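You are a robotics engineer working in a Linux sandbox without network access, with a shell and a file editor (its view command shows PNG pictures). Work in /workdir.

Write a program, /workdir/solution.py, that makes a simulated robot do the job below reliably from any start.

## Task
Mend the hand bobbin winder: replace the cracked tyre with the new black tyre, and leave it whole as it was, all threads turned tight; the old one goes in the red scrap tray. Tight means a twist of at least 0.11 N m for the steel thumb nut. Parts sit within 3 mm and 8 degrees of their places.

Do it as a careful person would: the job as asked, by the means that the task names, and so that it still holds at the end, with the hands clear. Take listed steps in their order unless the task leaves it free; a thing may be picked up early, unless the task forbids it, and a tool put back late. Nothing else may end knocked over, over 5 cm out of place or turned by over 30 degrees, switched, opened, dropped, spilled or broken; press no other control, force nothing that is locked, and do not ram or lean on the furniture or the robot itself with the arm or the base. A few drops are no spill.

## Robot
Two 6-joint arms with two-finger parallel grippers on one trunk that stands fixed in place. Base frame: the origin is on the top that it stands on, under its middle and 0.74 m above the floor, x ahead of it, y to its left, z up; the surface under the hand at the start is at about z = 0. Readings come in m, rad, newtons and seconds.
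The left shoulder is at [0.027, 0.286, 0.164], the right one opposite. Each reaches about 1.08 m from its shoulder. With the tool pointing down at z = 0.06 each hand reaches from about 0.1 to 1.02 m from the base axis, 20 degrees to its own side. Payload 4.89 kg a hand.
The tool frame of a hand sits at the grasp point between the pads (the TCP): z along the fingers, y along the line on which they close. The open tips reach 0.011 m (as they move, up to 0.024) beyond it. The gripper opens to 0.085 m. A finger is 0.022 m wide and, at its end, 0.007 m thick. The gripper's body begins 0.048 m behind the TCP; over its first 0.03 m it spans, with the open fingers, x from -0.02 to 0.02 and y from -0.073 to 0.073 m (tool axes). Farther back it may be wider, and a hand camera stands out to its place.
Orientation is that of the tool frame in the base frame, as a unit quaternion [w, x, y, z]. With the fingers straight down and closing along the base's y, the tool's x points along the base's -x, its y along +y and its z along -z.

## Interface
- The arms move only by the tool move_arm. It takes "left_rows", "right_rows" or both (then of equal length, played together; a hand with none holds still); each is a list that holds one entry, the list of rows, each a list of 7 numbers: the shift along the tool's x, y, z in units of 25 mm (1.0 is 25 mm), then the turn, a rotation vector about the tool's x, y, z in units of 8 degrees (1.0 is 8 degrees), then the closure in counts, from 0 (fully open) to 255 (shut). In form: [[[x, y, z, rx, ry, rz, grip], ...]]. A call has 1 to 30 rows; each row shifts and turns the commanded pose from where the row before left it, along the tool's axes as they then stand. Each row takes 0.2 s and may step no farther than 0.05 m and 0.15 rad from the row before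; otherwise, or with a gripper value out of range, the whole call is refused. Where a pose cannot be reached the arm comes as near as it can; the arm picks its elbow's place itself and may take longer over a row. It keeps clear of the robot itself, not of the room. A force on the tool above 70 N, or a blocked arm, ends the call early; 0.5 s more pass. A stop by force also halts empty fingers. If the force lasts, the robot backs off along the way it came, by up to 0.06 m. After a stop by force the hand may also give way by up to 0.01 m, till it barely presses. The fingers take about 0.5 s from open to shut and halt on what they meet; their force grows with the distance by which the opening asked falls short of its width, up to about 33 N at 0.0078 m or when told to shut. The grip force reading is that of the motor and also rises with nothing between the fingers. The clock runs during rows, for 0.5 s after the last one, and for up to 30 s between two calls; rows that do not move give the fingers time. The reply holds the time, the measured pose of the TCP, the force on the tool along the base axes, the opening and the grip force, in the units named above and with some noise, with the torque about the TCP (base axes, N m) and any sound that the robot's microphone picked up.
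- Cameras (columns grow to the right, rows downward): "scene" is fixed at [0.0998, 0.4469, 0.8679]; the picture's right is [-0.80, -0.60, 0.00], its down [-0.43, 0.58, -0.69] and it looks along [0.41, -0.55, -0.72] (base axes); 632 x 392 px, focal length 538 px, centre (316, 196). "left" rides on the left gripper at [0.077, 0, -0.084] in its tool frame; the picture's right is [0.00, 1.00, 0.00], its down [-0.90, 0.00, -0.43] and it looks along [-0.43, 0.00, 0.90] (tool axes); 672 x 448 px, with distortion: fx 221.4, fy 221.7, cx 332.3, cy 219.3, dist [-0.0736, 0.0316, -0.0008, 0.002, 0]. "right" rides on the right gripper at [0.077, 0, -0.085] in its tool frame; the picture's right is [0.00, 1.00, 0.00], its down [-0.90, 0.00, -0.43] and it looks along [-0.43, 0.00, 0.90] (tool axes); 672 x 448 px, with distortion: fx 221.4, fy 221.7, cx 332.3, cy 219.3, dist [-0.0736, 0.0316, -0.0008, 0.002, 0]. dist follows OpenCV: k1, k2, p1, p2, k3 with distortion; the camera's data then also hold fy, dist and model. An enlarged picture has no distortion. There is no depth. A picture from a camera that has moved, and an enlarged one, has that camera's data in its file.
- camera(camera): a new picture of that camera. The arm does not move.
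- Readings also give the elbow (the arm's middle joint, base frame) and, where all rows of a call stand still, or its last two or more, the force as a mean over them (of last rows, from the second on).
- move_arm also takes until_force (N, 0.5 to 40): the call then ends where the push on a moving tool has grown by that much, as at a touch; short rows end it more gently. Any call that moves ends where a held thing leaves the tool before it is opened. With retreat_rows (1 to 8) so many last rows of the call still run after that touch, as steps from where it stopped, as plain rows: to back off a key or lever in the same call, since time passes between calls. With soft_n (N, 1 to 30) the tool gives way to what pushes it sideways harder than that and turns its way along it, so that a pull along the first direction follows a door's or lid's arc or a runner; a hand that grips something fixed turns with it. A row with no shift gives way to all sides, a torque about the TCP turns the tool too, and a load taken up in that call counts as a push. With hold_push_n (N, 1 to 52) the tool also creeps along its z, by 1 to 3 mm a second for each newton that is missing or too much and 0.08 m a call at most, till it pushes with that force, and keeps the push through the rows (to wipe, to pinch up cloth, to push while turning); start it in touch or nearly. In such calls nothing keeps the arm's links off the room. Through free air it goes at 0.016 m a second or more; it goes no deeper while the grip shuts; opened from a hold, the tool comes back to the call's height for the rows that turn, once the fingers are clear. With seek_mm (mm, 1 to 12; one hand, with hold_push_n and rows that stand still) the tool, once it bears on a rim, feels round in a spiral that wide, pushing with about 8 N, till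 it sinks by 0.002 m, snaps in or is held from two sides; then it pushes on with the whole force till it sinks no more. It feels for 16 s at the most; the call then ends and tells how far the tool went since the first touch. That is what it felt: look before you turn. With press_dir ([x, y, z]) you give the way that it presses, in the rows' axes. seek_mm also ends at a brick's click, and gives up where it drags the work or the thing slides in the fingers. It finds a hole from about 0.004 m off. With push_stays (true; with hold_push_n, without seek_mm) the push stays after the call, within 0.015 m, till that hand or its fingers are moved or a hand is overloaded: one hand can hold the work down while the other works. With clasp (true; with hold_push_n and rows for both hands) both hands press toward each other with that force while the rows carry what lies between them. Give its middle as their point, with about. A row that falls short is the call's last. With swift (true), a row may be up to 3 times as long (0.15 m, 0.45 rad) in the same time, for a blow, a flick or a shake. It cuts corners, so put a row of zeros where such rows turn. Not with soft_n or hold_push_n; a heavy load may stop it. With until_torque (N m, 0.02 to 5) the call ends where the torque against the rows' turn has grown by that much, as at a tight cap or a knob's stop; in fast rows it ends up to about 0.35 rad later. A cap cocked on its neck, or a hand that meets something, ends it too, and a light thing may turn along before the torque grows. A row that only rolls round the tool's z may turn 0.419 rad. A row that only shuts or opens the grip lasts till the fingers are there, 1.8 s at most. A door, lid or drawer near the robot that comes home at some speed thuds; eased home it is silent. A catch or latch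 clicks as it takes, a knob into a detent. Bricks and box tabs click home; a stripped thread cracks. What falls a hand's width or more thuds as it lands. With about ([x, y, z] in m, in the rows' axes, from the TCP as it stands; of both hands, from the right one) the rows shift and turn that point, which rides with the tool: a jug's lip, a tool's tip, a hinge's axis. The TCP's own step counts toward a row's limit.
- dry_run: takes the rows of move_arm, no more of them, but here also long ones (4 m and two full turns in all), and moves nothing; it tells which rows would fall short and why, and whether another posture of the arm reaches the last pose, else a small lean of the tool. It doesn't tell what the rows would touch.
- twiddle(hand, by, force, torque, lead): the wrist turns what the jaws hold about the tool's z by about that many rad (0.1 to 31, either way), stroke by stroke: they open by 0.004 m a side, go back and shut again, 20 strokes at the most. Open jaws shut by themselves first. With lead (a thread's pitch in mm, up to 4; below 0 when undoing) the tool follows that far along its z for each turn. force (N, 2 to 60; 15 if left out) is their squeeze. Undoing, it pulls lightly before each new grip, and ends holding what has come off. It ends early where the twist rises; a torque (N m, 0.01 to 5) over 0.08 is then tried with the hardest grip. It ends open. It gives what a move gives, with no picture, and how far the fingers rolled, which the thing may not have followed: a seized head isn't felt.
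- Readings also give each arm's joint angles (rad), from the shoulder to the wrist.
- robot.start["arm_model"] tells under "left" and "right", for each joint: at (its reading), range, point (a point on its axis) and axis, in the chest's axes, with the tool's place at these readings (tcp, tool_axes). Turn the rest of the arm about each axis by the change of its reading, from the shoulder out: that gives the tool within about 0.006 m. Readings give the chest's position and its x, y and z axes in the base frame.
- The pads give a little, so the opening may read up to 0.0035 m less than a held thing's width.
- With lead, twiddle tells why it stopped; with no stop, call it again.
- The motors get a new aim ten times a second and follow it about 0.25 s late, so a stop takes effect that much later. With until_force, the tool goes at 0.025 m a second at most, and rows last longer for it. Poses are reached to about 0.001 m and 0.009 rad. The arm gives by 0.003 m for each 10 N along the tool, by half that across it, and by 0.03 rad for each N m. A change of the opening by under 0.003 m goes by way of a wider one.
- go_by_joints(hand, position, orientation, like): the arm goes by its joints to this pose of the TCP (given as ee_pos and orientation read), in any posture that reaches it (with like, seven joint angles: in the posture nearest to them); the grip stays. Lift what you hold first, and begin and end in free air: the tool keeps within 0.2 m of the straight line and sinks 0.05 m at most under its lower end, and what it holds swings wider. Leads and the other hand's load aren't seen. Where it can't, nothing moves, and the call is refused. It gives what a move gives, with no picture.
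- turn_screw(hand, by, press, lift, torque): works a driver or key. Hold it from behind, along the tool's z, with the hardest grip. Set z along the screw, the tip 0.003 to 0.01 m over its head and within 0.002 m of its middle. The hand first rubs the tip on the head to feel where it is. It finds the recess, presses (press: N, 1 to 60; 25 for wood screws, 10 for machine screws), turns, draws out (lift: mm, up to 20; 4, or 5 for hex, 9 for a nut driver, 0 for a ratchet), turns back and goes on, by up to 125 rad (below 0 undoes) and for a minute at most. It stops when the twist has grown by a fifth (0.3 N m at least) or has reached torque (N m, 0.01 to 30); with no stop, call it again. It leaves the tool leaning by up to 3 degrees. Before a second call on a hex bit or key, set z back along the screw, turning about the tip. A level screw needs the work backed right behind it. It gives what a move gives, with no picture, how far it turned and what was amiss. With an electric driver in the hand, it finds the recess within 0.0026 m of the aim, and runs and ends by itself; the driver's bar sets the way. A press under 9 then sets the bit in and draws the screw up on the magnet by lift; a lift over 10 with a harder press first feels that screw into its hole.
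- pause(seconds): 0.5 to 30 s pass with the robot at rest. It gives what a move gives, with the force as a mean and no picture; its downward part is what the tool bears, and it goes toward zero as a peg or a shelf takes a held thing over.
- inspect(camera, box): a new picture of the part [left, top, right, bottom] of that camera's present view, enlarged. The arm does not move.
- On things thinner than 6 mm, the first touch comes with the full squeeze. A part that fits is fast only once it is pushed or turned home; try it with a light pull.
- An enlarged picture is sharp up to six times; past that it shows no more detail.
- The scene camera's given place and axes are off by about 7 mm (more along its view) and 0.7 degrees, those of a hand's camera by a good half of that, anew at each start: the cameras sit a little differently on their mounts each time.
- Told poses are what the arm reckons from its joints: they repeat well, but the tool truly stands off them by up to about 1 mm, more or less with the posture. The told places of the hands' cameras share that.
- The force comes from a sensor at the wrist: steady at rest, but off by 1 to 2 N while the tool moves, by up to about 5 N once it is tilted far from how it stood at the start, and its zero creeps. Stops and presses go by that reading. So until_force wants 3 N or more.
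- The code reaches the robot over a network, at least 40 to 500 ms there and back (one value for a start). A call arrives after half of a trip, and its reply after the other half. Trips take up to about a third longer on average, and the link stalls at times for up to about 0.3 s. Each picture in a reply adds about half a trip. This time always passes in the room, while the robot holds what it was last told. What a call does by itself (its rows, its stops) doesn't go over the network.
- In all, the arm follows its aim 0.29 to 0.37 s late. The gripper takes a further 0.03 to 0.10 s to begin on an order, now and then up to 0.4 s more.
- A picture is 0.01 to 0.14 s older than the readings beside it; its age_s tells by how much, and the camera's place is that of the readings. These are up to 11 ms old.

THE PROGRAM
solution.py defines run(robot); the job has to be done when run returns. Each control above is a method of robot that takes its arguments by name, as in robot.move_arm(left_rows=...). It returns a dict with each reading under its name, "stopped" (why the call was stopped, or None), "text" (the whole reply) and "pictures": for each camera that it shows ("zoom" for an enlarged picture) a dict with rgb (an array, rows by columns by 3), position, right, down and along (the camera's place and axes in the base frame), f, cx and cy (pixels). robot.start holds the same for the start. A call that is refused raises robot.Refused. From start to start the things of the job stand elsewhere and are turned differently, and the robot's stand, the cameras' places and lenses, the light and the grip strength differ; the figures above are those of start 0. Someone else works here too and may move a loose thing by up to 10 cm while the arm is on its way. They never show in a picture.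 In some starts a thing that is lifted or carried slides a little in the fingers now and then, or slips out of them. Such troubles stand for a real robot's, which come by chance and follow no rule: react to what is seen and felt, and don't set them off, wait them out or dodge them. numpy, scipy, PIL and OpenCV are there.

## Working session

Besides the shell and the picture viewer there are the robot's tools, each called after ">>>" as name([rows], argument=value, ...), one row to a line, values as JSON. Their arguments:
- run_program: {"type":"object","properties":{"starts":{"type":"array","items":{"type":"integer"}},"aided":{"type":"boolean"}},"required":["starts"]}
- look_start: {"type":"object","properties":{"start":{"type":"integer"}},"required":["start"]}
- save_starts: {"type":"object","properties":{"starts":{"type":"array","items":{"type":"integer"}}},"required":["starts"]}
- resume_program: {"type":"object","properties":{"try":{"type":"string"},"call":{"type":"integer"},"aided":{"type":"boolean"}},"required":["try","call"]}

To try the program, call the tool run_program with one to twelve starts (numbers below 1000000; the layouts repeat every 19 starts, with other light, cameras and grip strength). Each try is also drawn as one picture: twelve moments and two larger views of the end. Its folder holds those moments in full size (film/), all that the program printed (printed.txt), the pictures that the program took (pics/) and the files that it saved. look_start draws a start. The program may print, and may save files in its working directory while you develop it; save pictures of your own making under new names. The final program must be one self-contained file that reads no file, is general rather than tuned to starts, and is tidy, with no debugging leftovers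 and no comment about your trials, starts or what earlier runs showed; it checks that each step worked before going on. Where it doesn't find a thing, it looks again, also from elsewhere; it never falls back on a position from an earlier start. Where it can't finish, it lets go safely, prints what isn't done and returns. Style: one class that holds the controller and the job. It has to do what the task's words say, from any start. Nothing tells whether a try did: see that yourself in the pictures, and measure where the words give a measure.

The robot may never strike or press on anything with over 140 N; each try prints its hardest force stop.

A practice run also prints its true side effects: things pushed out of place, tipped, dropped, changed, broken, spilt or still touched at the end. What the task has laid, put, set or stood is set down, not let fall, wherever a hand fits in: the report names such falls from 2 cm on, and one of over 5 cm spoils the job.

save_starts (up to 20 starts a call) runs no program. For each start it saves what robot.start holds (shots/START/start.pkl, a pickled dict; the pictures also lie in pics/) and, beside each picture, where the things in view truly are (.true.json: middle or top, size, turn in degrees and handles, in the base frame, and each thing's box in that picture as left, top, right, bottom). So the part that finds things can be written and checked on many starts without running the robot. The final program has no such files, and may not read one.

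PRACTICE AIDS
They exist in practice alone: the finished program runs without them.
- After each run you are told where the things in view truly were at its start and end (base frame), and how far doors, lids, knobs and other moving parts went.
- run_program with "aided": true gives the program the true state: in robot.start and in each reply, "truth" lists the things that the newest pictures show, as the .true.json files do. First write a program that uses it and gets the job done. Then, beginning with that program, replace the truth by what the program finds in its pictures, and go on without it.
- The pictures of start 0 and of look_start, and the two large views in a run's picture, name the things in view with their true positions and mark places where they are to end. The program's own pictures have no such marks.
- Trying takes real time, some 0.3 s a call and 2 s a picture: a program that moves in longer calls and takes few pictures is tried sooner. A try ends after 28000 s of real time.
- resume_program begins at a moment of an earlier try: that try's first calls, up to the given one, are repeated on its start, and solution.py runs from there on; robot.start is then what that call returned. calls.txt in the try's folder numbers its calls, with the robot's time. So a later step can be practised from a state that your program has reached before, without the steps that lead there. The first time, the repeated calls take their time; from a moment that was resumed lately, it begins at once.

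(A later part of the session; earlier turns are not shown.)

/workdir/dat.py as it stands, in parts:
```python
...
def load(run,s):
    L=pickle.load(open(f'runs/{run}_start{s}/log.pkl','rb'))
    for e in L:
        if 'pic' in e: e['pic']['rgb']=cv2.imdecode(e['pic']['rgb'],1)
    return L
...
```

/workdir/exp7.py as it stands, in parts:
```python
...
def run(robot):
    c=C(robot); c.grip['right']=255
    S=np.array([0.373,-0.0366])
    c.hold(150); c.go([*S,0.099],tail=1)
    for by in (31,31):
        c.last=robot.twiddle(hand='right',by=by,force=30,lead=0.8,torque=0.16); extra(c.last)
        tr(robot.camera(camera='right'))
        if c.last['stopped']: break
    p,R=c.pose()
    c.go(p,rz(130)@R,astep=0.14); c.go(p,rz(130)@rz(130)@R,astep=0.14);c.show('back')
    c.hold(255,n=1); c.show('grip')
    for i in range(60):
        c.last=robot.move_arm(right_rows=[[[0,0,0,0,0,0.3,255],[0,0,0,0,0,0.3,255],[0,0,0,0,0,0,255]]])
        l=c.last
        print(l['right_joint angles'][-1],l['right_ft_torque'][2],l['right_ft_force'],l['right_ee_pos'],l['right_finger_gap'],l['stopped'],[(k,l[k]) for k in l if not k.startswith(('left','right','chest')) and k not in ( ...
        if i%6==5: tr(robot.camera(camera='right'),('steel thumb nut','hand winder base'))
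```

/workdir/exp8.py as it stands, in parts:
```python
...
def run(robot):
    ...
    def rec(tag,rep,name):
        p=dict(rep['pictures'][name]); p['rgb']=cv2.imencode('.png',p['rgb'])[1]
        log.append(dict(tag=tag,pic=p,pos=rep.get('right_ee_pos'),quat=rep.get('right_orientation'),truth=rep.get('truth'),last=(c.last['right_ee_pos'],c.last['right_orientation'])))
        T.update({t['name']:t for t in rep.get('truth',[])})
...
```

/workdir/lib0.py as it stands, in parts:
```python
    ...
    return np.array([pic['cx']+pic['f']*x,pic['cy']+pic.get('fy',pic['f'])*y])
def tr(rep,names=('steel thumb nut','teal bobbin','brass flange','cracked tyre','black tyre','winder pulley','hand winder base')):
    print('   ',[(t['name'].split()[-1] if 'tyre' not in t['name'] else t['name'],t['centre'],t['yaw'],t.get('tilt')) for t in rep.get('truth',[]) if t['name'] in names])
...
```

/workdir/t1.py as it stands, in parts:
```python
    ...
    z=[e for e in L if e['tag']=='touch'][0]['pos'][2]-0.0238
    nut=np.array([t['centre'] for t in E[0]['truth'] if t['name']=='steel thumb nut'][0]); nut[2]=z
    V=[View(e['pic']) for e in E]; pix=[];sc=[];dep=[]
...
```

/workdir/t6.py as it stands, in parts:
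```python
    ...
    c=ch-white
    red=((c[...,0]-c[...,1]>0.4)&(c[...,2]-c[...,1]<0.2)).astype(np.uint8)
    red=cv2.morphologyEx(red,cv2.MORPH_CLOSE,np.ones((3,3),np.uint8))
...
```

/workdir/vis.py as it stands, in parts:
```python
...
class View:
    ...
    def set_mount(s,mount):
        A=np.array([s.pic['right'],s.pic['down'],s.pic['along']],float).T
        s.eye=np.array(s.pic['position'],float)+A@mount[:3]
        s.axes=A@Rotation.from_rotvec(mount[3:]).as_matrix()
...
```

```bash
cd /workdir && sed -i "s/c\[...,0\]-c\[...,1\]>0.4)&(c\[...,2\]-c\[...,1\]<0.2)/c[...,0]-c[...,1]>0.18)\&(np.abs(c[...,2]-c[...,1])<0.2)/" t6.py && python3 t6.py | cut -c1-230
```

```text
0 [0.373, 0.03] [(0.566, -0.089, 64, 64, 0.79, 0.98), (0.385, 0.218, 90, 112, 0.98, 1.0), (0.419, -0.495, 174, 178, 0.76, 0.9), (0.372, 0.024, 100, 100, 0.8, 0.98)] [0.69 0.04] [0.9  0.01]
1 [0.323, 0.08] [(0.528, -0.037, 58, 68, 0.8, 0.98), (0.342, 0.277, 92, 118, 0.98, 0.99), (0.375, -0.45, 162, 188, 0.76, 0.91), (0.327, 0.08, 102, 104, 0.8, 0.98)] [0.61 0.03] [0.92 0.  ]
2 [0.323, 0.13] [(0.772, 0.007, 52, 54, 0.82, 0.97), (0.762, 0.105, 72, 118, 0.78, 0.92), (0.514, 0.015, 55, 66, 0.8, 0.98), (0.333, 0.319, 90, 118, 0.97, 0.99), (0.37, -0.395, 159, 171, 0.77, 0.9), (0.318, 0.129, 100, 102, 0.8, 0
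3 [0.373, -0.07] [(0.571, -0.19, 58, 71, 0.79, 0.97), (0.388, 0.123, 92, 110, 0.98, 1.0), (0.425, -0.593, 159, 215, 0.77, 0.91), (0.375, -0.076, 100, 102, 0.79, 0.98)] [0.61 0.03] [0.89 0.03]
4 [0.323, -0.02] [(0.77, -0.107, 56, 114, 0.92, 0.93), (0.525, -0.132, 58, 64, 0.82, 0.98), (0.339, 0.181, 90, 114, 0.97, 0.99), (0.378, -0.539, 159, 202, 0.78, 0.91), (0.326, -0.018, 99, 100, 0.8, 0.98)] [0.54 0.06] [0.8  0.04]
5 [0.223, 0.03] [(0.657, -0.143, 56, 94, 0.78, 0.94), (0.625, -0.037, 58, 114, 0.83, 0.92), (0.421, -0.082, 55, 55, 0.8, 0.97), (0.244, 0.228, 88, 116, 0.98, 1.0), (0.278, -0.486, 158, 182, 0.8, 0.91), (0.225, 0.031, 98, 98, 0.81,
6 [0.273, 0.03] [(0.756, 0.155, 53, 74, 0.77, 0.97), (0.721, -0.137, 54, 98, 0.79, 0.96), (0.685, -0.032, 62, 112, 0.81, 0.93), (0.463, -0.079, 57, 58, 0.81, 0.98), (0.284, 0.228, 88, 116, 0.97, 0.99), (0.321, -0.483, 157, 185, 0.
8 [0.323, 0.03] [(0.764, -0.086, 68, 108, 0.81, 0.93), (0.523, -0.116, 58, 61, 0.8, 0.98), (0.339, 0.222, 86, 112, 0.98, 1.0), (0.372, -0.473, 164, 166, 0.77, 0.91), (0.324, 0.03, 96, 96, 0.82, 0.98)] [0.55 0.06] [0.82 0.03]
9 [0.273, 0.03] [(0.769, 0.147, 58, 70, 0.79, 0.97), (0.732, -0.148, 56, 100, 0.81, 0.94), (0.694, -0.041, 64, 114, 0.83, 0.91), (0.468, -0.086, 57, 59, 0.8, 0.98), (0.29, 0.226, 88, 116, 0.98, 1.0), (0.322, -0.493, 159, 187, 0.79
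11 [0.373, -0.07] [(0.581, -0.122, 60, 72, 0.78, 0.97), (0.389, 0.132, 90, 112, 0.98, 0.99), (0.423, -0.588, 159, 214, 0.77, 0.91), (0.375, -0.07, 100, 102, 0.8, 0.98)] [0.62 0.05] [0.89 0.01]
12 [0.323, 0.03] [(0.769, -0.043, 58, 114, 0.9, 0.92), (0.525, -0.088, 61, 62, 0.8, 0.97), (0.345, 0.222, 90, 116, 0.97, 0.99), (0.377, -0.492, 159, 191, 0.77, 0.91), (0.33, 0.026, 100, 100, 0.8, 0.98)] [0.49 0.06] [0.88 0.02]
17 [0.323, -0.07] [(0.771, -0.195, 54, 118, 0.94, 0.95), (0.521, -0.192, 57, 69, 0.8, 0.98), (0.339, 0.133, 94, 114, 0.96, 0.98), (0.368, -0.607, 162, 219, 0.79, 0.91), (0.321, -0.073, 102, 102, 0.8, 0.99)] [0.53 0.04] [0.8  0.03]
```

View /workdir/pics/m.png

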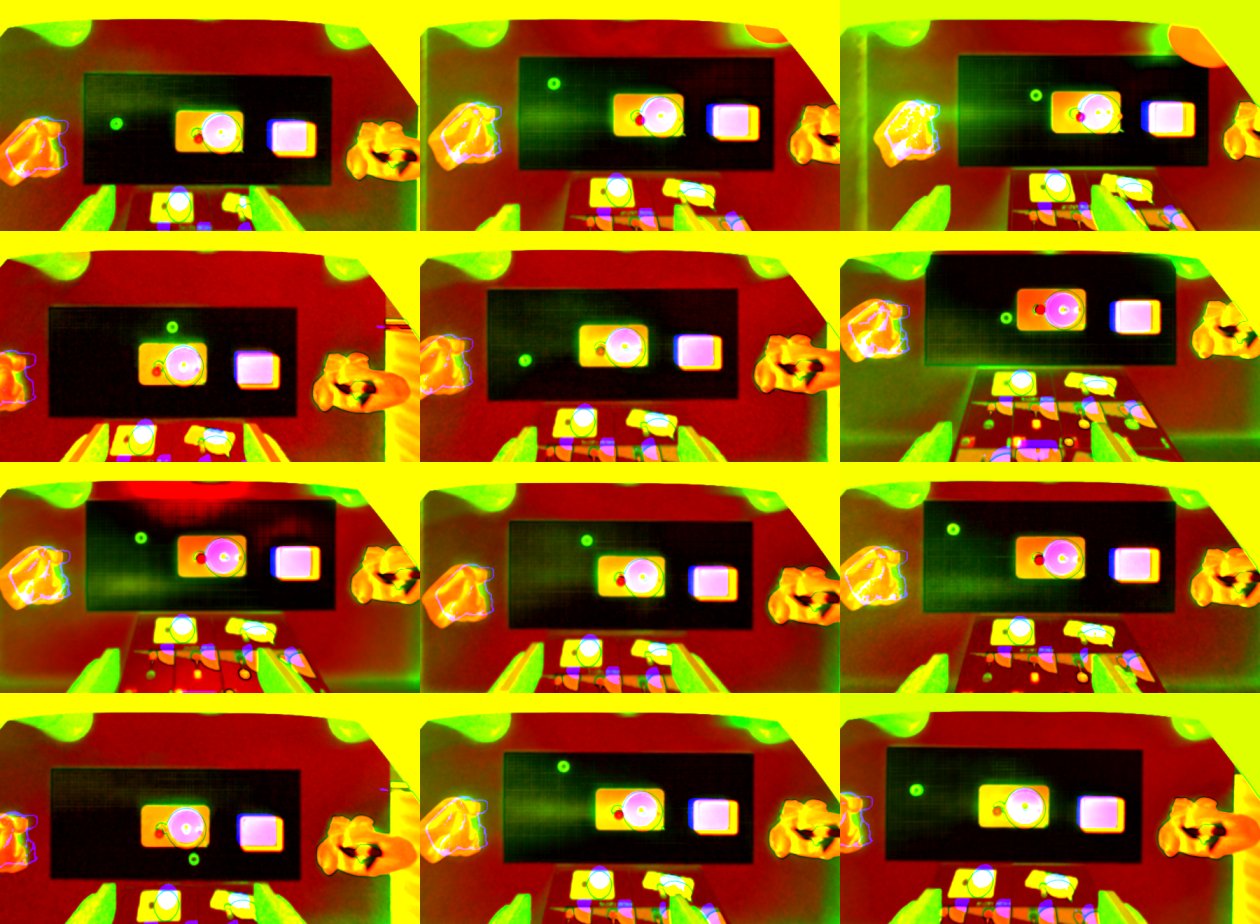

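```bash
cd /workdir && cat > core.py <<'E'
"""Mend the hand bobbin winder: swap its cracked tyre for the new black one.

The right hand does the work and sees with its own camera; the left one waits aside.
All parts are rings, and are found by fitting their round edges to enlarged pictures.
"""
from collections import namedtuple
from types import SimpleNamespace

import cv2
import numpy as np
from scipy.optimize import least_squares
from scipy.spatial.transform import Rotation

MM = 0.001
UP = np.array([0.0, 0.0, 1.0])

# width, height: the part's size.  seat: depth of its top under the tight nut's top.
# hold: how far beyond the TCP its top lies in the fingers.  bore: radius of its hole.
# tint: log(red / green) and log(blue / green) of its top.
# edges: arcs round its axis as (radius in mm, depth under the top in mm,
# first and last angle in degrees with 0 toward the camera, weight).
Part = namedtuple("Part", "name width height seat hold bore tint mottled edges")
NEUTRAL, TEAL, BRASS = (0.0, 0.0), (-0.6, 0.05), (0.2, -0.8)
TYRE_EDGES = ((16.0, 0.8, 90, 270, 1.0), (16.0, 9.2, -75, 75, 1.0),
              (8.0, 1.0, -80, 80, 0.4), (9.0, 0.0, 0, 360, 0.3))
NUT = Part("thumb nut", 23.6 * MM, 14 * MM, 0.0, 14 * MM, 2.7 * MM, NEUTRAL, False,
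           ((2.73, 0.0, 0, 360, 1.2), (10.9, 0.0, 0, 360, 1.0),
            (11.6, 1.1, -100, 100, 0.4), (11.6, 9.0, -70, 70, 0.3)))
BOBBIN = Part("bobbin", 20.3 * MM, 11.5 * MM, 14.5 * MM, 14.5 * MM, 3.6 * MM, TEAL, False,
              ((10.1, 0.0, 0, 360, 1.0), (3.6, 0.0, 0, 360, 0.6),
               (3.05, 0.5, 0, 360, 0.4), (10.15, 11.5, -75, 75, 0.5)))
FLANGE = Part("flange", 25.5 * MM, 8 * MM, 26 * MM, 17 * MM, 4.1 * MM, BRASS, False,
              ((12.4, 0.0, 0, 360, 1.0), (4.1, 0.0, 0, 360, 0.8),
               (13.0, 0.6, -90, 90, 0.4), (13.0, 7.4, -75, 75, 0.5)))
OLD_TYRE = Part("cracked tyre", 31.5 * MM, 10 * MM, 35 * MM, 15 * MM, 9 * MM, NEUTRAL, True,
                TYRE_EDGES)
NEW_TYRE = OLD_TYRE._replace(name="new tyre", mottled=False)

# What stays on the winder; these edges' depths count from the tight nut's top.
TIP_EDGES = ((1.5, 3.0, 0, 360, 0.5), (2.5, 4.0, 90, 270, 0.4))
HUB_EDGES = ((6.5, 34.2, -140, 140, 0.5), (7.5, 35.2, -120, 120, 0.5))
PULLEY_EDGES = ((13.0, 45.5, -110, 110, 0.7),)
TIP_DEPTH = 3 * MM
NUT_OVER_BOARD = 70.5 * MM
NUT_RISE = 6 * MM            # from tight to where the nut leaves its thread
PITCH = 0.8                  # mm
TIGHT = 0.2                  # N m; well over the twist asked for, well under what strips
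WHEEL_RADIUS = 50 * MM
WHEEL_TO_SPINDLE = 66.3 * MM
BASE_SIZE, WHEEL_OFF_MIDDLE = (0.19, 0.115), 0.03
TRAY_SIZE = (0.11, 0.09)
BOARD_THICKNESS = 9 * MM
BASE_TOP, WHEEL_DISH, TRAY_FLOOR, TRAY_RIM = 19 * MM, 33 * MM, 4 * MM, 22 * MM  # over the board

FINGER_REACH = 23.8 * MM     # of the shut fingers beyond the TCP
SHUT = 255
CARRY = 35 * MM              # height of the TCP over the nut when the hand travels
LEFT_REST = (0.42, 0.56, 0.5)
SURVEY_HEIGHT = 0.38
SURVEY_PLACES = ((0.30, -0.08), (0.32, 0.1), (0.34, -0.25), (0.45, -0.08))

# Charts are rasters of the table seen from above: rows run along x, columns along y.
CELL = 2 * MM
CHART_CORNER = np.array([0.0, -0.8])
CHART_SHAPE = (400, 800)

SEEN = 0.22                  # least edge support of a thing that is really there
TRIES = 5


def unit(vector):
    return vector / np.linalg.norm(vector)


def heading(angle):
    return np.array([np.cos(angle), np.sin(angle), 0.0])


def wrap(angle, near=0.0):
    return near + (angle - near + np.pi) % (2 * np.pi) - np.pi


def at_height(point, z):
    return np.array([point[0], point[1], z])


def square(reach, step):
    """Level offsets that fill a square."""
    line = np.arange(-round(reach / step), round(reach / step) + 1) * step
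    x, y = np.meshgrid(line, line)
    return np.stack([x.ravel(), y.ravel(), np.zeros(x.size)], -1)


def hand_axes(yaw, lean=0.0):
    """The tool's axes: fingers down, its camera looking along the yaw, its tips leant back."""
    return Rotation.from_euler("ZY", [yaw, lean]).as_matrix() @ np.diag([-1.0, 1.0, -1.0])


def lowered(edges, depth):
    return tuple((r, d + depth / MM, *rest) for r, d, *rest in edges)


def project(view, points):
    ray = (points - view.eye) @ view.axes
    depth = np.maximum(ray[..., 2], MM)
    x, y = ray[..., 0] / depth, ray[..., 1] / depth
    if view.dist is not None:
        k1, k2, p1, p2, k3 = view.dist
        r2 = x * x + y * y
        gain = 1 + r2 * (k1 + r2 * (k2 + r2 * k3))
        x, y = (x * gain + 2 * p1 * x * y + p2 * (r2 + 2 * x * x),
                y * gain + p1 * (r2 + 2 * y * y) + 2 * p2 * x * y)
    return np.stack([view.fx * x + view.cx, view.fy * y + view.cy], -1)


def pixels_per_metre(view, point):
    return view.fx / ((point - view.eye) @ view.axes[:, 2])


def sample(view, image, points):
    """The image's values at a two-dimensional array of points in the room."""
    return cv2.remap(image, project(view, points).astype(np.float32), None, cv2.INTER_LINEAR)


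def edge_tensor(view, blur):
    """Direction of the picture's colour edges, scaled so that faint ones count too."""
    sigma = round(max(blur, 0.8), 1)
    if sigma not in view.tensors:
        smooth = cv2.GaussianBlur(view.colour, (0, 0), sigma)
        gx = cv2.Sobel(smooth, -1, 1, 0, scale=sigma / 8)
        gy = cv2.Sobel(smooth, -1, 0, 1, scale=sigma / 8)
        tensor = np.dstack([(gx * gx).mean(2), (gx * gy).mean(2), (gy * gy).mean(2)])
        disc = cv2.getStructuringElement(cv2.MORPH_ELLIPSE, (2 * int(2 * sigma) + 1,) * 2)
        peak = cv2.dilate(np.sqrt(tensor[..., 0] + tensor[..., 2]), disc)
        peak = cv2.GaussianBlur(peak, (0, 0), sigma)
        view.tensors[sigma] = tensor / ((peak + 0.03) ** 2)[..., None]
    return view.tensors[sigma]


def outline(edges, axis, to_eye):
    """Points along the edges (from the middle of the top), their tangents and weights."""
    front = unit(to_eye - axis * (to_eye @ axis))
    side = np.cross(axis, front)
    points, tangents, weights = [], [], []
    for radius, depth, first, last, weight in edges:
        count = int((last - first) / 7.5)
        angle = np.radians(first + (np.arange(count) + 0.5) * (last - first) / count)[:, None]
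        points.append((radius * (np.cos(angle) * front + np.sin(angle) * side) - depth * axis) * MM)
        tangents.append(np.cos(angle) * side - np.sin(angle) * front)
        weights.append(np.full(count, weight / count))
    weights = np.concatenate(weights)
    return np.vstack(points), np.vstack(tangents), weights / weights.sum()


def support(view, edges, tops, blur=0.2 * MM, axis=UP):
    """How well the picture bears out these edges (1 at best) for each of some nearby places."""
    tops = np.atleast_2d(tops)
    middle = tops.mean(0)
    points, tangents, weights = outline(edges, axis, view.eye - middle)
    run = project(view, middle + points + tangents * 0.1 * MM) - project(view, middle + points)
    u, v = (run / np.linalg.norm(run, axis=1)[:, None]).T
    tensor = sample(view, edge_tensor(view, blur * pixels_per_metre(view, middle)),
                    tops[:, None] + points)
    across = tensor[..., 0] * v * v - 2 * tensor[..., 1] * u * v + tensor[..., 2] * u * u
    along = tensor[..., 0] + tensor[..., 2] - across
    return (np.sqrt(np.maximum(across, 0)) - np.sqrt(np.maximum(along, 0))) @ weights


def fit(view, edges, guess, reach, depth=0.0, axis=UP):
    """The place near the guess (so far sideways, so far along the view) that fits best."""
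    top = guess
    stages = ((reach, 0.6 * MM, depth, 4 * MM, 0.45 * MM),
              (0.9 * MM, 0.15 * MM, min(depth, 4 * MM), MM, 0.2 * MM),
              (0.16 * MM, 0.04 * MM, 0.0, MM, 0.2 * MM))
    for span, step, depth_span, depth_step, blur in stages:
        ray, found = unit(top - view.eye), []
        count = round(depth_span / depth_step)
        for shift in np.arange(-count, count + 1) * depth_step:
            tops = top + shift * ray + square(span, step)
            scores = support(view, edges, tops, blur, axis)
            found.append((scores.max(), tops[scores.argmax()]))
        score, top = max(found, key=lambda pair: pair[0])
    return top, score


def chart(view, z):
    """The picture's colours laid out on a level plane."""
    cells = np.stack(np.indices(CHART_SHAPE), -1) * CELL + CHART_CORNER
    return sample(view, view.colour, np.dstack([cells, np.full(CHART_SHAPE, z)]))


def cell_of(points):
    cells = np.rint((np.asarray(points)[..., :2] - CHART_CORNER) / CELL).astype(int)
    cells = np.clip(cells, 0, np.array(CHART_SHAPE) - 1)
    return cells[..., 0], cells[..., 1]


def paint_disc(raster, middle, radius, value):
    row, column = cell_of(middle)
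    cv2.circle(raster, (int(column), int(row)), round(radius / CELL), float(value), -1)


def paint_box(raster, middle, angle, size, value):
    along, across = heading(angle) * size[0] / 2, heading(angle + np.pi / 2) * size[1] / 2
    corners = [middle + along + across, middle + along - across,
               middle - along - across, middle - along + across]
    cv2.fillConvexPoly(raster, np.int32(cell_of(corners)[::-1]).T.copy(), float(value))


def boxes(mask):
    """The boxes round a chart's patches, with the share of each that its hull fills."""
    for contour in cv2.findContours(np.uint8(mask), cv2.RETR_EXTERNAL, cv2.CHAIN_APPROX_SIMPLE)[0]:
        hull = cv2.convexHull(contour)
        corners = cv2.boxPoints(cv2.minAreaRect(hull))[:, ::-1] * CELL + CHART_CORNER
        short, long = sorted((corners[1] - corners[0], corners[2] - corners[1]), key=np.linalg.norm)
        size = np.linalg.norm([long, short], axis=1)
        if size[1] > 0.04:
            yield SimpleNamespace(middle=at_height(corners.mean(0), 0.0), size=size,
                                  angle=np.arctan2(long[1], long[0]),
                                  fill=cv2.contourArea(hull) * CELL ** 2 / size.prod())


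class WinderRepair:
    """Controller and job. A step that cannot be done raises RuntimeError."""

    def __init__(self, robot):
        self.robot = robot
        self.reading = robot.start
        self.closure = {"left": 0, "right": 0}
        self.held = None

        picture, (tcp, axes) = robot.start["pictures"]["right"], self.pose()
        self.lens = picture
        self.lens_place = axes.T @ (np.array(picture["position"]) - tcp)
        self.lens_axes = axes.T @ np.array([picture["right"], picture["down"], picture["along"]]).T
        self.mount = np.zeros(6)     # the camera's true shift and turn from where it is told to be
        self.white = None            # colour of the plain table, which carries the light's cast

        self.spindle = None          # where the tight nut's top belongs
        self.facing = None           # direction from the spindle to the wheel
        self.board = self.tray = None
        self.stack = [OLD_TYRE, FLANGE, BOBBIN, NUT]
        self.places = {}             # where the top of each loose part was last seen

    # ---- The arms

    def pose(self, hand="right"):
        w, x, y, z = self.reading[hand + "_orientation"]
        return np.array(self.reading[hand + "_ee_pos"]), Rotation.from_quat([x, y, z, w]).as_matrix()

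    @property
    def tcp(self):
        return self.pose()[0]

    def bearing(self, hand="right"):
        """Yaw and lean of the hand; the yaw is counted within the wrist's travel."""
        axes = self.pose(hand)[1]
        yaw = wrap(np.arctan2(-axes[0, 1], axes[1, 1]), self.reading[hand + "_joint angles"][0])
        return yaw, np.arctan2(-axes[:, 2] @ heading(yaw), -axes[2, 2])

    def rows(self, position, yaw=None, lean=None, step=0.03, hand="right"):
        """Rows for a straight way to a pose."""
        start, axes = self.pose(hand)
        before = np.array(self.bearing(hand))
        after = np.array([before[0] if yaw is None else yaw, before[1] if lean is None else lean])
        count = int(max(np.linalg.norm(position - start) / step,
                        np.linalg.norm(after - before) / 0.14)) + 1
        rows = []
        for share in np.arange(1, count + 1) / count:
            aim = hand_axes(*(before + share * (after - before)))
            shift = axes.T @ (position - start) / count
            turn = Rotation.from_matrix(axes.T @ aim).as_rotvec(degrees=True)
            rows.append([*(shift / 0.025).tolist(), *(turn / 8).tolist(), self.closure[hand]])
            axes = aim
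        return rows

    def play(self, rows, hand="right", **options):
        """Play rows; True if nothing stopped them."""
        for first in range(0, len(rows), 30):
            self.reading = self.robot.move_arm(**{hand + "_rows": [rows[first:first + 30]]}, **options)
            if self.reading["stopped"]:
                return False
        return True

    def move(self, position, yaw=None, lean=None, step=0.03, hand="right"):
        """Go straight through free air; True if the hand got there."""
        rows = self.rows(position, yaw, lean, step, hand)
        done = self.play(rows + [[0] * 6 + [self.closure[hand]]], hand)
        return done and np.linalg.norm(self.pose(hand)[0] - position) < 4 * MM

    def travel(self, position, yaw, lean=0.0):
        """Go to a pose at a height that clears the winder."""
        height = max(position[2], self.spindle[2] + CARRY)
        if self.tcp[2] < self.spindle[2] + CARRY - 3 * MM:
            if not self.move(at_height(self.tcp, self.spindle[2] + CARRY)):
                return False
        return self.move(at_height(position, height), yaw, lean)

    def settle(self, position):
        """Go to a place and work off what the joints' friction leaves of the way."""
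        for _ in range(4):
            if not self.move(position, step=0.01):
                return False
            if np.linalg.norm((self.tcp - position)[:2]) < 0.3 * MM:
                break
        return True

    def feel(self, z, step=2 * MM, force=4):
        """Go straight up or down to a height, but only as far as a touch; True if it got there."""
        return self.play(self.rows(at_height(self.tcp, z), step=step), until_force=force)

    def open_to(self, gap):
        self.closure["right"] = int(np.clip(253 - gap / MM * 2.95, 0, SHUT))
        self.play([[0] * 6 + [self.closure["right"]]])
        self.held = None

    def shut(self):
        self.closure["right"] = SHUT
        self.play([[0] * 6 + [SHUT]])

    def holds(self, part):
        """Whether the shut fingers stand as wide as the part."""
        gap = self.reading["right_finger_gap"]
        there = self.closure["right"] == SHUT and -3.5 * MM < gap - part.width < 2 * MM
        self.held = part if there else None
        return there

    def wrist_middle(self, point):
        """The yaw at the middle of the wrist's travel when the hand is over a point."""
        base = np.array(self.robot.start["arm_model"]["right"]["joints"][0]["point"])
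        way = (point - base)[:2]
        return np.arctan2(way[1], way[0]) + np.arcsin(min(0.134 / np.linalg.norm(way), 1.0))

    def work_yaw(self):
        """The yaw that keeps both fingers beside the wheel, the camera away from it if it can."""
        middle = self.wrist_middle(self.spindle)
        yaw = wrap(self.facing, middle)
        return yaw if abs(yaw - middle) < 2.6 else wrap(self.facing + np.pi, middle)

    def in_reach(self, position, yaw, lean):
        rows = self.rows(position, yaw, lean, step=1.0)
        text = self.robot.dry_run(right_rows=[rows[:30]])["text"]
        return "fall short" not in text

    # ---- The camera

    def aim(self, view):
        """Put a view's camera where it truly is."""
        view.eye = view.told_eye + view.told_axes @ self.mount[:3]
        view.axes = view.told_axes @ Rotation.from_rotvec(self.mount[3:]).as_matrix()
        return view

    def view_of(self, picture):
        return self.aim(SimpleNamespace(
            colour=np.log(picture["rgb"].astype(np.float32) + 12), tensors={},
            told_eye=np.array(picture["position"]),
            told_axes=np.array([picture["right"], picture["down"], picture["along"]]).T,
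            fx=picture["f"], fy=picture.get("fy", picture["f"]), cx=picture["cx"], cy=picture["cy"],
            dist=picture.get("dist")))

    def look(self):
        return self.view_of(self.robot.camera(camera="right")["pictures"]["right"])

    def zoom(self, point, reach):
        """An enlarged view that shows so much round a point."""
        tcp, axes = self.pose()
        view = self.view_of(self.lens)
        view.told_eye, view.told_axes = tcp + axes @ self.lens_place, axes @ self.lens_axes
        self.aim(view)
        size = np.array(view.colour.shape[1::-1])
        half = np.clip(reach * pixels_per_metre(view, point), 38, size[1] / 2) * size / size[1]
        middle = np.clip(project(view, point), half, size - half)
        box = [int(v) for v in np.concatenate([middle - half, middle + half])]
        return self.view_of(self.robot.inspect(camera="right", box=box)["pictures"]["zoom"])

    def looks_like(self, part, view, top):
        """Whether the ring at this place has the part's colour and pattern."""
        angles = np.linspace(0, 2 * np.pi, 72, endpoint=False)
        radii = np.linspace(part.bore + MM, part.width / 2 - 2 * MM, 5)
        points = top + radii[:, None, None] * np.array([heading(a) for a in angles])
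        blur = max(0.3 * MM * pixels_per_metre(view, top), 0.5)
        colour = sample(view, cv2.GaussianBlur(view.colour, (0, 0), blur), points) - self.white
        tint = np.median((colour - colour[..., 1:2])[..., ::2], (0, 1))
        light = colour.mean(2)
        mottle = np.mean(np.abs(light - np.roll(light, 2, 1)))
        self.note("colour", part.name, tint, mottle, np.median(light))
        nearest = min((NEUTRAL, TEAL, BRASS), key=lambda known: np.linalg.norm(tint - known))
        return nearest == part.tint and (part.edges != TYRE_EDGES or (mottle > 0.1) == part.mottled)

    def note(self, *things):
        pass

    # ---- The table

    @property
    def board_z(self):
        return self.spindle[2] - NUT_OVER_BOARD

    @property
    def wheel(self):
        return self.spindle + WHEEL_TO_SPINDLE * heading(self.facing)

    def relief(self):
        """A chart of the heights that a part could lie on."""
        heights = np.full(CHART_SHAPE, self.board_z - BOARD_THICKNESS, np.float32)
        paint_box(heights, self.board.middle, self.board.angle, self.board.size, self.board_z)
        for inset, level in ((0.0, TRAY_RIM), (8 * MM, TRAY_FLOOR)):
            paint_box(heights, self.tray.middle, self.tray.angle, np.array(TRAY_SIZE) - inset,
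                      self.board_z + level)
        paint_box(heights, self.wheel - WHEEL_OFF_MIDDLE * heading(self.facing), self.facing,
                  BASE_SIZE, self.board_z + BASE_TOP)
        paint_disc(heights, self.wheel, WHEEL_RADIUS, self.board_z + WHEEL_DISH)
        return heights

    def room(self, floor, part):
        """A chart of the distance to the nearest thing, but for the part, over a floor's height."""
        free = np.uint8(self.relief() < floor + 3 * MM)
        paint_disc(free, self.spindle, 16 * MM, 0)
        paint_disc(free, self.wheel, 14 * MM, 0)
        for other, top in self.places.items():
            if other != part:
                paint_disc(free, top, other.width / 2, 0)
        return cv2.distanceTransform(free, cv2.DIST_L2, 5) * CELL

    def beyond_board(self, points):
        """How far points lie outside the board (negative within it)."""
        sides = np.array([heading(self.board.angle), heading(self.board.angle + np.pi / 2)])
        return (np.abs((points - self.board.middle) @ sides.T) - self.board.size / 2).max(-1)

    def red_things(self, view, z):
        colour = chart(view, z) - self.white
        red, blue = colour[..., 0] - colour[..., 1], colour[..., 2] - colour[..., 1]
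        for least in (0.18, 0.3, 0.12, 0.5):
            mask = np.uint8((red > least) & (np.abs(blue) < 0.2))
            yield from boxes(cv2.morphologyEx(mask, cv2.MORPH_CLOSE, np.ones((3, 3), np.uint8)))

    def spot_tray(self, view):
        for thing in self.red_things(view, self.board_z + TRAY_RIM):
            if thing.fill > 0.92 and np.abs(thing.size - TRAY_SIZE).max() < 0.014:
                self.tray = thing
                return True
        return False

    def spot_winder(self, view):
        """Find the red wheel, then the nut beside it."""
        nut_z = BOARD_THICKNESS + NUT_OVER_BOARD
        wheel_z = BOARD_THICKNESS + WHEEL_DISH
        for thing in self.red_things(view, wheel_z):
            if thing.fill > 0.87 or np.abs(thing.size - 2 * WHEEL_RADIUS).max() > 0.012:
                continue
            close = self.zoom(at_height(thing.middle, nut_z), 0.095)
            tops = at_height(thing.middle, nut_z) + square(0.078, MM)
            tops = tops[np.abs(np.linalg.norm((tops - thing.middle)[:, :2], axis=1)
                               - WHEEL_TO_SPINDLE) < 9 * MM]
            scores = support(close, NUT.edges[:2], tops, 0.6 * MM)
            self.note("winder", thing.middle, tops[scores.argmax()], scores.max())
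            if scores.max() > SEEN:
                self.spindle = tops[scores.argmax()]
                way = thing.middle - self.spindle
                self.facing = np.arctan2(way[1], way[0])
                return True
        return False

    def spot_board(self, view):
        """The board is the patch that has the colour found round the winder."""
        colour = cv2.GaussianBlur(chart(view, self.board_z), (0, 0), 1)
        hue = colour - colour.mean(2, keepdims=True)
        ring = self.wheel + 0.135 * np.array([heading(a) for a in np.arange(0, 2 * np.pi, 0.05)])
        alike = np.linalg.norm(hue - np.median(hue[cell_of(ring)], 0), axis=2) < 0.025
        alike = cv2.morphologyEx(np.uint8(alike), cv2.MORPH_OPEN, np.ones((7, 7), np.uint8))
        self.board = max(boxes(alike), key=lambda box: box.size.prod(), default=None)
        return self.board is not None

    def survey(self):
        """Take the left hand aside and find the winder, the board and the tray."""
        for hand, height in (("left", LEFT_REST[2]), ("right", SURVEY_HEIGHT)):
            start = self.pose(hand)[0]
            self.move(at_height(start, max(height, start[2])), hand=hand)
        self.move(np.array(LEFT_REST), hand="left")
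        for place in SURVEY_PLACES:
            self.move(at_height(place, SURVEY_HEIGHT), 0.0, 0.0)
            view = self.look()
            self.white = np.median(view.colour, (0, 1))
            if self.spot_winder(view) and self.spot_board(view) and self.spot_tray(view):
                self.overview = view
                return
        raise RuntimeError("the winder, its board and the tray were not all found")

    def solve_mount(self, views, pixels, height_known):
        """Fit the camera's mount and the nut's place to sightings; gives the worst miss."""
        height = self.spindle[2]

        def misses(values):
            self.mount, nut = values[:6], values[6:]
            seen = [(project(self.aim(view), nut) - pixel) / pixels_per_metre(view, nut)
                    for view, pixel in zip(views, pixels)]
            return np.concatenate([np.ravel(seen) / (0.1 * MM), self.mount[:3] / (4 * MM),
                                   self.mount[3:] / 0.007,
                                   [(nut[2] - height) / ((0.01 if height_known else 2) * MM)]])

        best = least_squares(misses, np.concatenate([self.mount, self.spindle]), x_scale=MM).x
        self.spindle = best[6:]
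        return np.abs(misses(best)[:2 * len(views)]).max() * 0.1 * MM

    def calibrate(self):
        """See the nut from several sides and touch it, to learn how the camera truly sits."""
        middle, work = self.wrist_middle(self.spindle), self.work_yaw()
        for attempt in range(3):
            self.mount = np.zeros(6)
            self.open_to(0.06)
            views, pixels = [], []
            turn = 1.9 + 0.2 * attempt
            for yaw, height in ((work, 0.1), (middle + turn, 0.04), (middle - turn, 0.04), (work, 0.04)):
                self.move(self.spindle + height * UP, yaw, 0.0)
                view = self.zoom(self.spindle, 0.04)
                top, score = fit(view, NUT.edges, self.spindle, 0.022, 0.016)
                self.note("sighting", top, score)
                if score > SEEN:
                    views.append(view)
                    pixels.append(project(view, top))
                    self.solve_mount(views, pixels, False)
            if len(views) < 4:
                continue
            self.shut()
            self.settle(self.spindle + (FINGER_REACH + 8 * MM) * UP)
            touched = not self.feel(self.spindle[2] + FINGER_REACH - 8 * MM, MM, 3.5)
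            self.spindle[2] = self.tcp[2] - FINGER_REACH if touched else self.spindle[2]
            self.move(self.spindle + CARRY * UP)
            self.solve_mount(views, pixels, True)
            pixels = [project(view, fit(view, NUT.edges, self.spindle, 2 * MM)[0]) for view in views]
            miss = self.solve_mount(views, pixels, True)
            self.note("mount", self.mount / MM, self.spindle, miss / MM, touched)
            if touched and miss < 0.6 * MM:
                self.aim(self.overview)
                self.spot_board(self.overview)
                self.spot_tray(self.overview)
                return
        raise RuntimeError("the hand's camera could not be lined up on the nut")

    # ---- Finding parts

    def stack_edges(self, stack, rise=0.0):
        """The edges that show of the spindle with these parts on it, the topmost raised so far."""
        edges = () if NUT in stack else TIP_EDGES
        if len(stack) < 2:
            edges += HUB_EDGES if stack else HUB_EDGES + PULLEY_EDGES
        for part in stack[:-1]:
            edges += lowered([(r, d, -75, 75, 0.3) for r, d, first, _, _ in part.edges
                              if r > 10 and first < 0], part.seat)
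        return edges + (lowered(stack[-1].edges, stack[-1].seat - rise) if stack else ())

    def see_spindle(self, view, stack, reach=8 * MM):
        """Find the spindle anew; gives how far the topmost part stands over its seat, or None."""
        rises = np.arange(0, NUT_RISE + MM, MM) if NUT in stack else (0.0,)
        found = [(*fit(view, self.stack_edges(stack, rise), self.spindle, reach), rise) for rise in rises]
        top, score, rise = max(found, key=lambda item: item[1])
        own = 1.0
        if stack:
            own = support(view, stack[-1].edges, top - (stack[-1].seat - rise) * UP)[0]
        tip = support(view, TIP_EDGES, top)[0]
        self.note("spindle", [p.name for p in stack], top, score, own, tip, rise / MM)
        if min(score, own) < SEEN:
            return None
        self.spindle = top
        return rise

    def view_spindle(self):
        """Look at the spindle from over it, with open fingers."""
        self.open_to(0.05)
        self.travel(self.spindle + CARRY * UP, self.work_yaw())
        return self.zoom(self.spindle - 0.02 * UP, 0.04)

    def sightings(self, part, view, middle, reach):
        """The likeliest places of a loose part within a wide view, the best first."""
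        relief, found = self.relief(), []
        for tile in middle + square(reach, 0.04):
            tops = tile + square(0.02, MM)
            tops[:, 2] = relief[cell_of(tops)] + part.height
            pixel = project(view, tops.mean(0))
            if np.all(pixel > -40) and np.all(pixel < np.array(view.colour.shape[1::-1]) + 40):
                scores = support(view, part.edges, tops, 0.7 * MM)
                found.append((scores.max(), tops[scores.argmax()]))
        found.sort(key=lambda pair: -pair[0])
        self.note("sightings", part.name, [(round(s, 2), t.round(3)) for s, t in found[:3]])
        return [(score, top) for score, top in found[:6] if score > 0.6 * SEEN
                and np.linalg.norm((top - self.spindle)[:2]) > 0.02]

    def scan(self, part):
        """Search the whole board from high up; yields the places worth a close look."""
        along = heading(self.board.angle)
        for shift in (0.0, 0.12, -0.12):
            stand = self.board.middle + shift * along
            stand[0] = max(stand[0] + 0.03, 0.3)
            self.open_to(0.085)
            self.travel(at_height(stand, SURVEY_HEIGHT - 0.04), wrap(0.0, self.wrist_middle(stand)))
            self.spot_tray(self.look())
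            found = []
            for tile in (-0.25, 0.0, 0.25):
                middle = at_height(self.board.middle + tile * along, self.board_z)
                found += self.sightings(part, self.zoom(middle, 0.17), middle, 0.16)
            found.sort(key=lambda pair: -pair[0])
            tried = [top for other, top in self.places.items() if other.edges != part.edges]
            for _, top in found[:5]:
                if all(np.linalg.norm(top - other) > 0.015 for other in tried):
                    tried.append(top)
                    yield top

    def grasp_bearing(self, part, top):
        """The yaw and lean in reach that leave the hand most room at a place, or None."""
        room = self.room(top[2] - part.height, part)
        middle, options = self.wrist_middle(top), []
        for yaw in middle + np.radians(np.arange(-150, 151, 10)):
            ahead, side = heading(yaw), heading(yaw + np.pi / 2)
            spans = np.array([7, 14, 25, -7, -14, -25])[:, None] * MM
            fingers = top + (spans + np.sign(spans) * part.width / 2) * side
            crowding = np.maximum(0.02 - room[cell_of(fingers)], 0).sum()
            bulk = top + np.array([0.075 * side, -0.075 * side, -0.11 * ahead])
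            overhang = np.maximum(self.beyond_board(bulk), 0).max()
            cost = crowding + 0.3 * overhang + 0.002 * abs(yaw - self.work_yaw())
            options += [(cost + 0.05 * abs(lean), yaw, lean) for lean in (0.0, 0.26, -0.26, 0.5, -0.5)]
        for lean_limit in (0.0, 0.3, 0.6):
            ranked = [o for o in sorted(options) if lean_limit - 0.3 < abs(o[2]) <= lean_limit]
            for _, yaw, lean in ranked[:2] + ranked[2:40:4]:
                if self.in_reach(self.grasp_point(part, top, yaw, lean), yaw, lean):
                    return yaw, lean
        return None

    def grasp_point(self, part, top, yaw, lean):
        """Where the TCP stands when the fingers hold a part by its sides."""
        tips = top - (FINGER_REACH - part.hold - 11 * MM * abs(np.sin(lean))) * UP
        return tips - FINGER_REACH * hand_axes(yaw, lean)[:, 2]

    def see_part(self, part, guess, reach=0.03):
        """Look at a loose part from where the hand is; True if it lies flat near the guess."""
        view, relief = self.zoom(guess, reach + 0.02), self.relief()
        levels = np.unique(relief[cell_of(guess + square(reach, 5 * MM))])
        found = []
        for level in levels:
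            top, score = fit(view, part.edges, at_height(guess, level + part.height), reach)
            if np.abs(relief[cell_of(top + square(4 * MM, 4 * MM))] - level).min() < MM:
                found.append((score, top))
        score, top = max(found, key=lambda pair: pair[0], default=(0.0, guess))
        self.note("part", part.name, top, score)
        if score > SEEN and self.looks_like(part, view, top):
            self.places[part] = top
            return True
        return False

    def hover_over(self, part, guess):
        """Go over a place, ready to grasp; True if the part is seen there."""
        for _ in range(3):
            bearing = self.grasp_bearing(part, guess)
            if bearing is None:
                return False
            self.open_to(part.width + 0.014)
            self.travel(self.grasp_point(part, guess, *bearing), *bearing)
            if not self.see_part(part, guess):
                return False
            if np.linalg.norm(self.places[part] - guess) < 0.01:
                return True
            guess = self.places[part]
        return False

    def find(self, part):
        """Bring the hand over a loose part, searching for it if it is not where it was."""
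        if part in self.places and self.hover_over(part, self.places.pop(part)):
            return
        for guess in self.scan(part):
            if self.hover_over(part, guess):
                return
        raise RuntimeError(f"the {part.name} was not found lying flat within reach")

    # ---- Handling parts

    def grasp(self, part, top, yaw, lean=0.0):
        """Go down round a part with open fingers; True if nothing was in the way."""
        point = self.grasp_point(part, top, yaw, lean)
        clear = point + (FINGER_REACH - part.hold + 6 * MM) * UP
        return (self.move(clear + 4 * MM * UP, yaw, lean) and self.settle(clear)
                and self.feel(point[2], 3 * MM))

    def pick_up(self, part):
        """Find a loose part and lift it; True if it is in the fingers."""
        self.find(part)
        if not self.grasp(part, self.places[part], *self.bearing()):
            return False
        self.shut()
        if not self.holds(part):
            self.open_to(part.width + 0.014)
            return False
        self.move(self.tcp + 0.02 * UP, step=5 * MM)
        return self.holds(part)

    def free_spot(self, part):
        """A place on the board near the spindle with room all round."""
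        spots = at_height(self.spindle, self.board_z) + square(0.2, 0.01)
        room = np.minimum(self.room(self.board_z, part)[cell_of(spots)], -self.beyond_board(spots) - 0.02)
        near = spots - self.spindle + 0.1 * heading(self.facing)
        cost = np.linalg.norm(near[:, :2], axis=1) + 10 * np.maximum(0.05 - room, 0)
        for spot in spots[np.argsort(cost)[:200:5]]:
            if self.in_reach(spot + 0.02 * UP, self.work_yaw(), 0.0):
                return spot
        raise RuntimeError("no free place on the board is within reach")

    def set_down(self, part, spot):
        """Stand the held part on a place and let go; True if it is seen lying there."""
        top = spot + part.height * UP
        lean = self.bearing()[1]
        yaw = self.bearing()[0] if abs(lean) > 0.1 else (self.grasp_bearing(part, top) or self.bearing())[0]
        lean = lean if abs(lean) > 0.1 else 0.0
        point = self.grasp_point(part, top, yaw, lean)
        if self.travel(point, yaw, lean) and self.holds(part) and self.move(point + 0.014 * UP):
            self.feel(point[2] - 0.012, force=3.5)
        self.note("set down", part.name, (self.tcp - point) / MM)
        self.places[part] = at_height(top + self.tcp - point, top[2])
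        if self.holds(part) and self.tcp[2] > point[2] + 0.012:
            return False
        self.open_to(part.width + 0.012)
        self.move(at_height(self.tcp, max(self.tcp[2], point[2] + 0.04)))
        return self.see_part(part, self.places[part], 0.012)

    def unscrew(self):
        """Turn the nut off its thread; it ends in the fingers."""
        for _ in range(8):
            self.reading = self.robot.twiddle(hand="right", by=-31, force=30, lead=-PITCH)
            if "come off" in (self.reading["stopped"] or ""):
                return True
        return False

    def take_off(self, part):
        """Lift the topmost part off the spindle; True if it is in the fingers."""
        rise = self.see_spindle(self.view_spindle(), self.stack, 0.015)
        if rise is None:
            raise RuntimeError(f"the {part.name} is not seen on the spindle")
        self.open_to(part.width + 0.012)
        if not self.grasp(part, self.spindle - (part.seat - rise) * UP, self.work_yaw()):
            return False
        if part == NUT and not self.unscrew():
            return False
        self.shut()
        if self.holds(part) and self.feel(self.spindle[2] + CARRY, 5 * MM, 10) and self.holds(part):
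            self.stack.pop()
            return True
        return False

    def fetch(self, part):
        """Get a part into the fingers, from the spindle or from where it lies."""
        if self.holds(part):
            return True
        if part not in self.stack:
            return self.pick_up(part)
        if self.take_off(part):
            return True
        if self.see_spindle(self.view_spindle(), self.stack) is None:
            self.stack.pop()
        return False

    def lay_aside(self, part):
        for _ in range(TRIES):
            if self.fetch(part) and self.set_down(part, self.free_spot(part)):
                return
        raise RuntimeError(f"the {part.name} could not be laid aside")

    def in_tray(self, part):
        """Whether the part was last seen on the tray's floor."""
        sides = np.array([heading(self.tray.angle), heading(self.tray.angle + np.pi / 2)])
        offset = np.abs(sides @ (self.places[part] - self.tray.middle))
        return np.all(offset < (np.array(TRAY_SIZE) - part.width) / 2)

    def find_tray(self):
        """Look at the tray from close by, and from ever higher if it is not where it was."""
        for height in (CARRY, 0.15, 0.28):
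            yaw = self.work_yaw()
            self.travel(at_height(self.tray.middle + 0.055 * heading(yaw), self.spindle[2] + height), yaw)
            if self.spot_tray(self.look()):
                self.note("tray", self.tray, height)
                return
        raise RuntimeError("the tray was not found")

    def scrap(self, part):
        for _ in range(TRIES):
            if self.fetch(part):
                self.find_tray()
                spot = at_height(self.tray.middle, self.board_z + TRAY_FLOOR)
                if self.holds(part) and self.set_down(part, spot) and self.in_tray(part):
                    return
        raise RuntimeError(f"the {part.name} could not be laid in the tray")

    def see_in_hand(self, part, view):
        """The held part's offset from the TCP, or None if it has slid or tipped in the fingers."""
        tcp, axes = self.pose()
        expected = tcp + part.hold * axes[:, 2]
        found = []
        for tilt in np.radians((0, -4, 4, -8, 8, -14, 14)):
            axis = -axes @ [np.sin(tilt), 0.0, np.cos(tilt)]
            found.append((*fit(view, part.edges, expected, 4 * MM, axis=axis), tilt))
        top, score, tilt = max(found, key=lambda item: item[1] - 0.2 * abs(item[2]))
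        self.note("in hand", part.name, axes.T @ (top - expected) / MM, score, np.degrees(tilt),
                  np.array([f[1] for f in found]))
        if score < 0.7 * SEEN or abs(tilt) > 0.1 or np.linalg.norm(top - expected) > 2 * MM:
            return None
        return found[0][0] - tcp

    def thread_on(self, part):
        """Lower the held part over the spindle; True if it went down to where it belongs."""
        yaw = self.work_yaw()
        if not self.travel(self.spindle + (CARRY + 8 * MM) * UP + 0.015 * heading(yaw), yaw):
            return False
        view = self.zoom(self.spindle, 0.042)
        offset = self.see_in_hand(part, view)
        if self.see_spindle(view, self.stack) is None or offset is None:
            return False
        aim = self.spindle - offset
        if part == NEW_TYRE:
            aim -= 0.4 * MM * heading(self.facing)
        entry = aim[2] - TIP_DEPTH + part.height
        seated = aim[2] - part.seat + (NUT_RISE - MM if part == NUT else 0.0)
        if not (self.move(at_height(aim, entry + 6 * MM)) and self.settle(at_height(aim, entry + 3 * MM))):
            return False
        self.feel(seated - 2 * MM, 1.5 * MM)
        self.note("threaded", part.name, (self.tcp - at_height(aim, seated)) / MM, self.reading["right_ft_force"])
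        return abs(self.tcp[2] - seated) < 2 * MM

    def put_on(self, part):
        for _ in range(TRIES):
            if not self.fetch(part):
                continue
            if abs(self.bearing()[1]) < 0.1 and self.thread_on(part) or not self.holds(part):
                self.open_to(part.width + 0.01)
                if self.see_spindle(self.view_spindle(), self.stack + [part]) is not None:
                    self.stack.append(part)
                    self.places.pop(part, None)
                    return
            else:
                self.set_down(part, self.free_spot(part))
        raise RuntimeError(f"the {part.name} could not be put on the spindle")

    def tighten(self):
        """Turn the nut down until the twist has risen and it is seen to sit on the bobbin."""
        twisted = False
        for _ in range(TRIES):
            rise = self.see_spindle(self.view_spindle(), self.stack, 0.015)
            if rise is None:
                raise RuntimeError("the nut is not seen on the spindle")
            if twisted and rise < 1.5 * MM:
                return
            self.open_to(NUT.width + 0.012)
            if not self.grasp(NUT, self.spindle + rise * UP, self.work_yaw()):
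                continue
            for _ in range(5):
                self.reading = self.robot.twiddle(hand="right", by=31, force=30, lead=PITCH, torque=TIGHT)
                twisted = "torque asked for" in (self.reading["stopped"] or "")
                if self.reading["stopped"]:
                    break
        raise RuntimeError("the nut did not come tight")

    # ---- The job

    def withdraw(self):
        """Set down what is held and take the hand up and clear."""
        if self.held and self.holds(self.held):
            self.set_down(self.held, self.free_spot(self.held))
        if self.tcp[2] < 0.25:
            self.move(at_height(self.tcp, 0.25))

    def run(self):
        steps = [("find the winder and the tray", self.survey),
                 ("line up the camera", self.calibrate),
                 ("find the new tyre", lambda: self.find(NEW_TYRE)),
                 ("take off the nut", lambda: self.lay_aside(NUT)),
                 ("take off the bobbin", lambda: self.lay_aside(BOBBIN)),
                 ("take off the flange", lambda: self.lay_aside(FLANGE)),
                 ("lay the cracked tyre in the tray", lambda: self.scrap(OLD_TYRE)),
                 ("put on the new tyre", lambda: self.put_on(NEW_TYRE)),
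                 ("put back the flange", lambda: self.put_on(FLANGE)),
                 ("put back the bobbin", lambda: self.put_on(BOBBIN)),
                 ("put back the nut", lambda: self.put_on(NUT)),
                 ("tighten the nut", self.tighten)]
        try:
            while steps:
                steps[0][1]()
                print("Done:", steps.pop(0)[0])
        except (RuntimeError, self.robot.Refused) as trouble:
            print(f"Stopped: {trouble}. Not done: {', '.join(name for name, _ in steps)}.")
        self.withdraw()


def run(robot):
    WinderRepair(robot).run()
E
python3 - <<'E'
import pickle
s=pickle.load(open('/workdir/shots/0/start.pkl','rb'))
print(s.keys()); print(s['arm_model']['right']); print({k:v for k,v in s['pictures']['right'].items() if k!='rgb'})
E
```

```text
dict_keys(['stopped', 'text', 'time_s', 'left_ee_pos', 'left_orientation', 'left_ft_force', 'left_ft_torque', 'left_finger_gap', 'left_finger_force', 'left_joint angles', 'left_elbow', 'right_ee_pos', 'right_orientation', 'right_ft_force', 'right_ft_torque', 'right_finger_gap', 'right_finger_force', 'right_joint angles', 'right_elbow', 'chest position', 'chest axes', 'pictures', 'arm_model'])
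{'at': [-0.10751, 0.16284, 0.0, 1.51774, 1.6804, 1.57097, -0.10716], 'range': [[-2.96706, 2.96706], [-1.65806, 1.95477], [0.0, 0.0], [0.03491, 2.86234], [-1.15192, 4.76475], [-2.96706, 2.96706], [-3.05433, 3.05433]], 'point': [[0.06, -0.42, 0.0], [0.0748, -0.2828, 0.0], [0.0748, -0.2828, 0.0], [0.1293, -0.4204, 0.4194], [0.5167, -0.4622, 0.3765], [0.5303, -0.3359, 0.3765], [0.6297, -0.3467, 0.2765]], 'axis': [[0.0, 0.0, 1.0], [0.1072, 0.9942, 0.0], [0.0, 0.0, 0.0], [0.1072, 0.9942, 0.0], [-0.1072, -0.9942, 0.0], [-0.9942, 0.1072, 0.0001], [-0.0001, -0.0002, -1.0]], 'slides': [False, False, False, False, False, False, False], 'tcp': [0.6297, -0.3467, 0.1344], 'tool_axes': [[-1.0, 0.0003, 0.0001], [0.0003, 1.0, -0.0002], [-0.0001, -0.0002, -1.0]]}
{'position': array([ 0.5525, -0.346 ,  0.3832]), 'right': array([-1.3e-03,  1.0e+00, -1.0e-04]), 'down': array([0.9029, 0.0012, 0.4299]), 'along': array([ 4.299e-01,  5.000e-04, -9.029e-01]), 'f': 221.4, 'cx': 332.3, 'cy': 219.3, 'fy': 221.7, 'dist': array([-0.0736,  0.0316, -0.0008,  0.002 ,  0.    ]), 'model': 'radial', 'age_s': 0.049}
```

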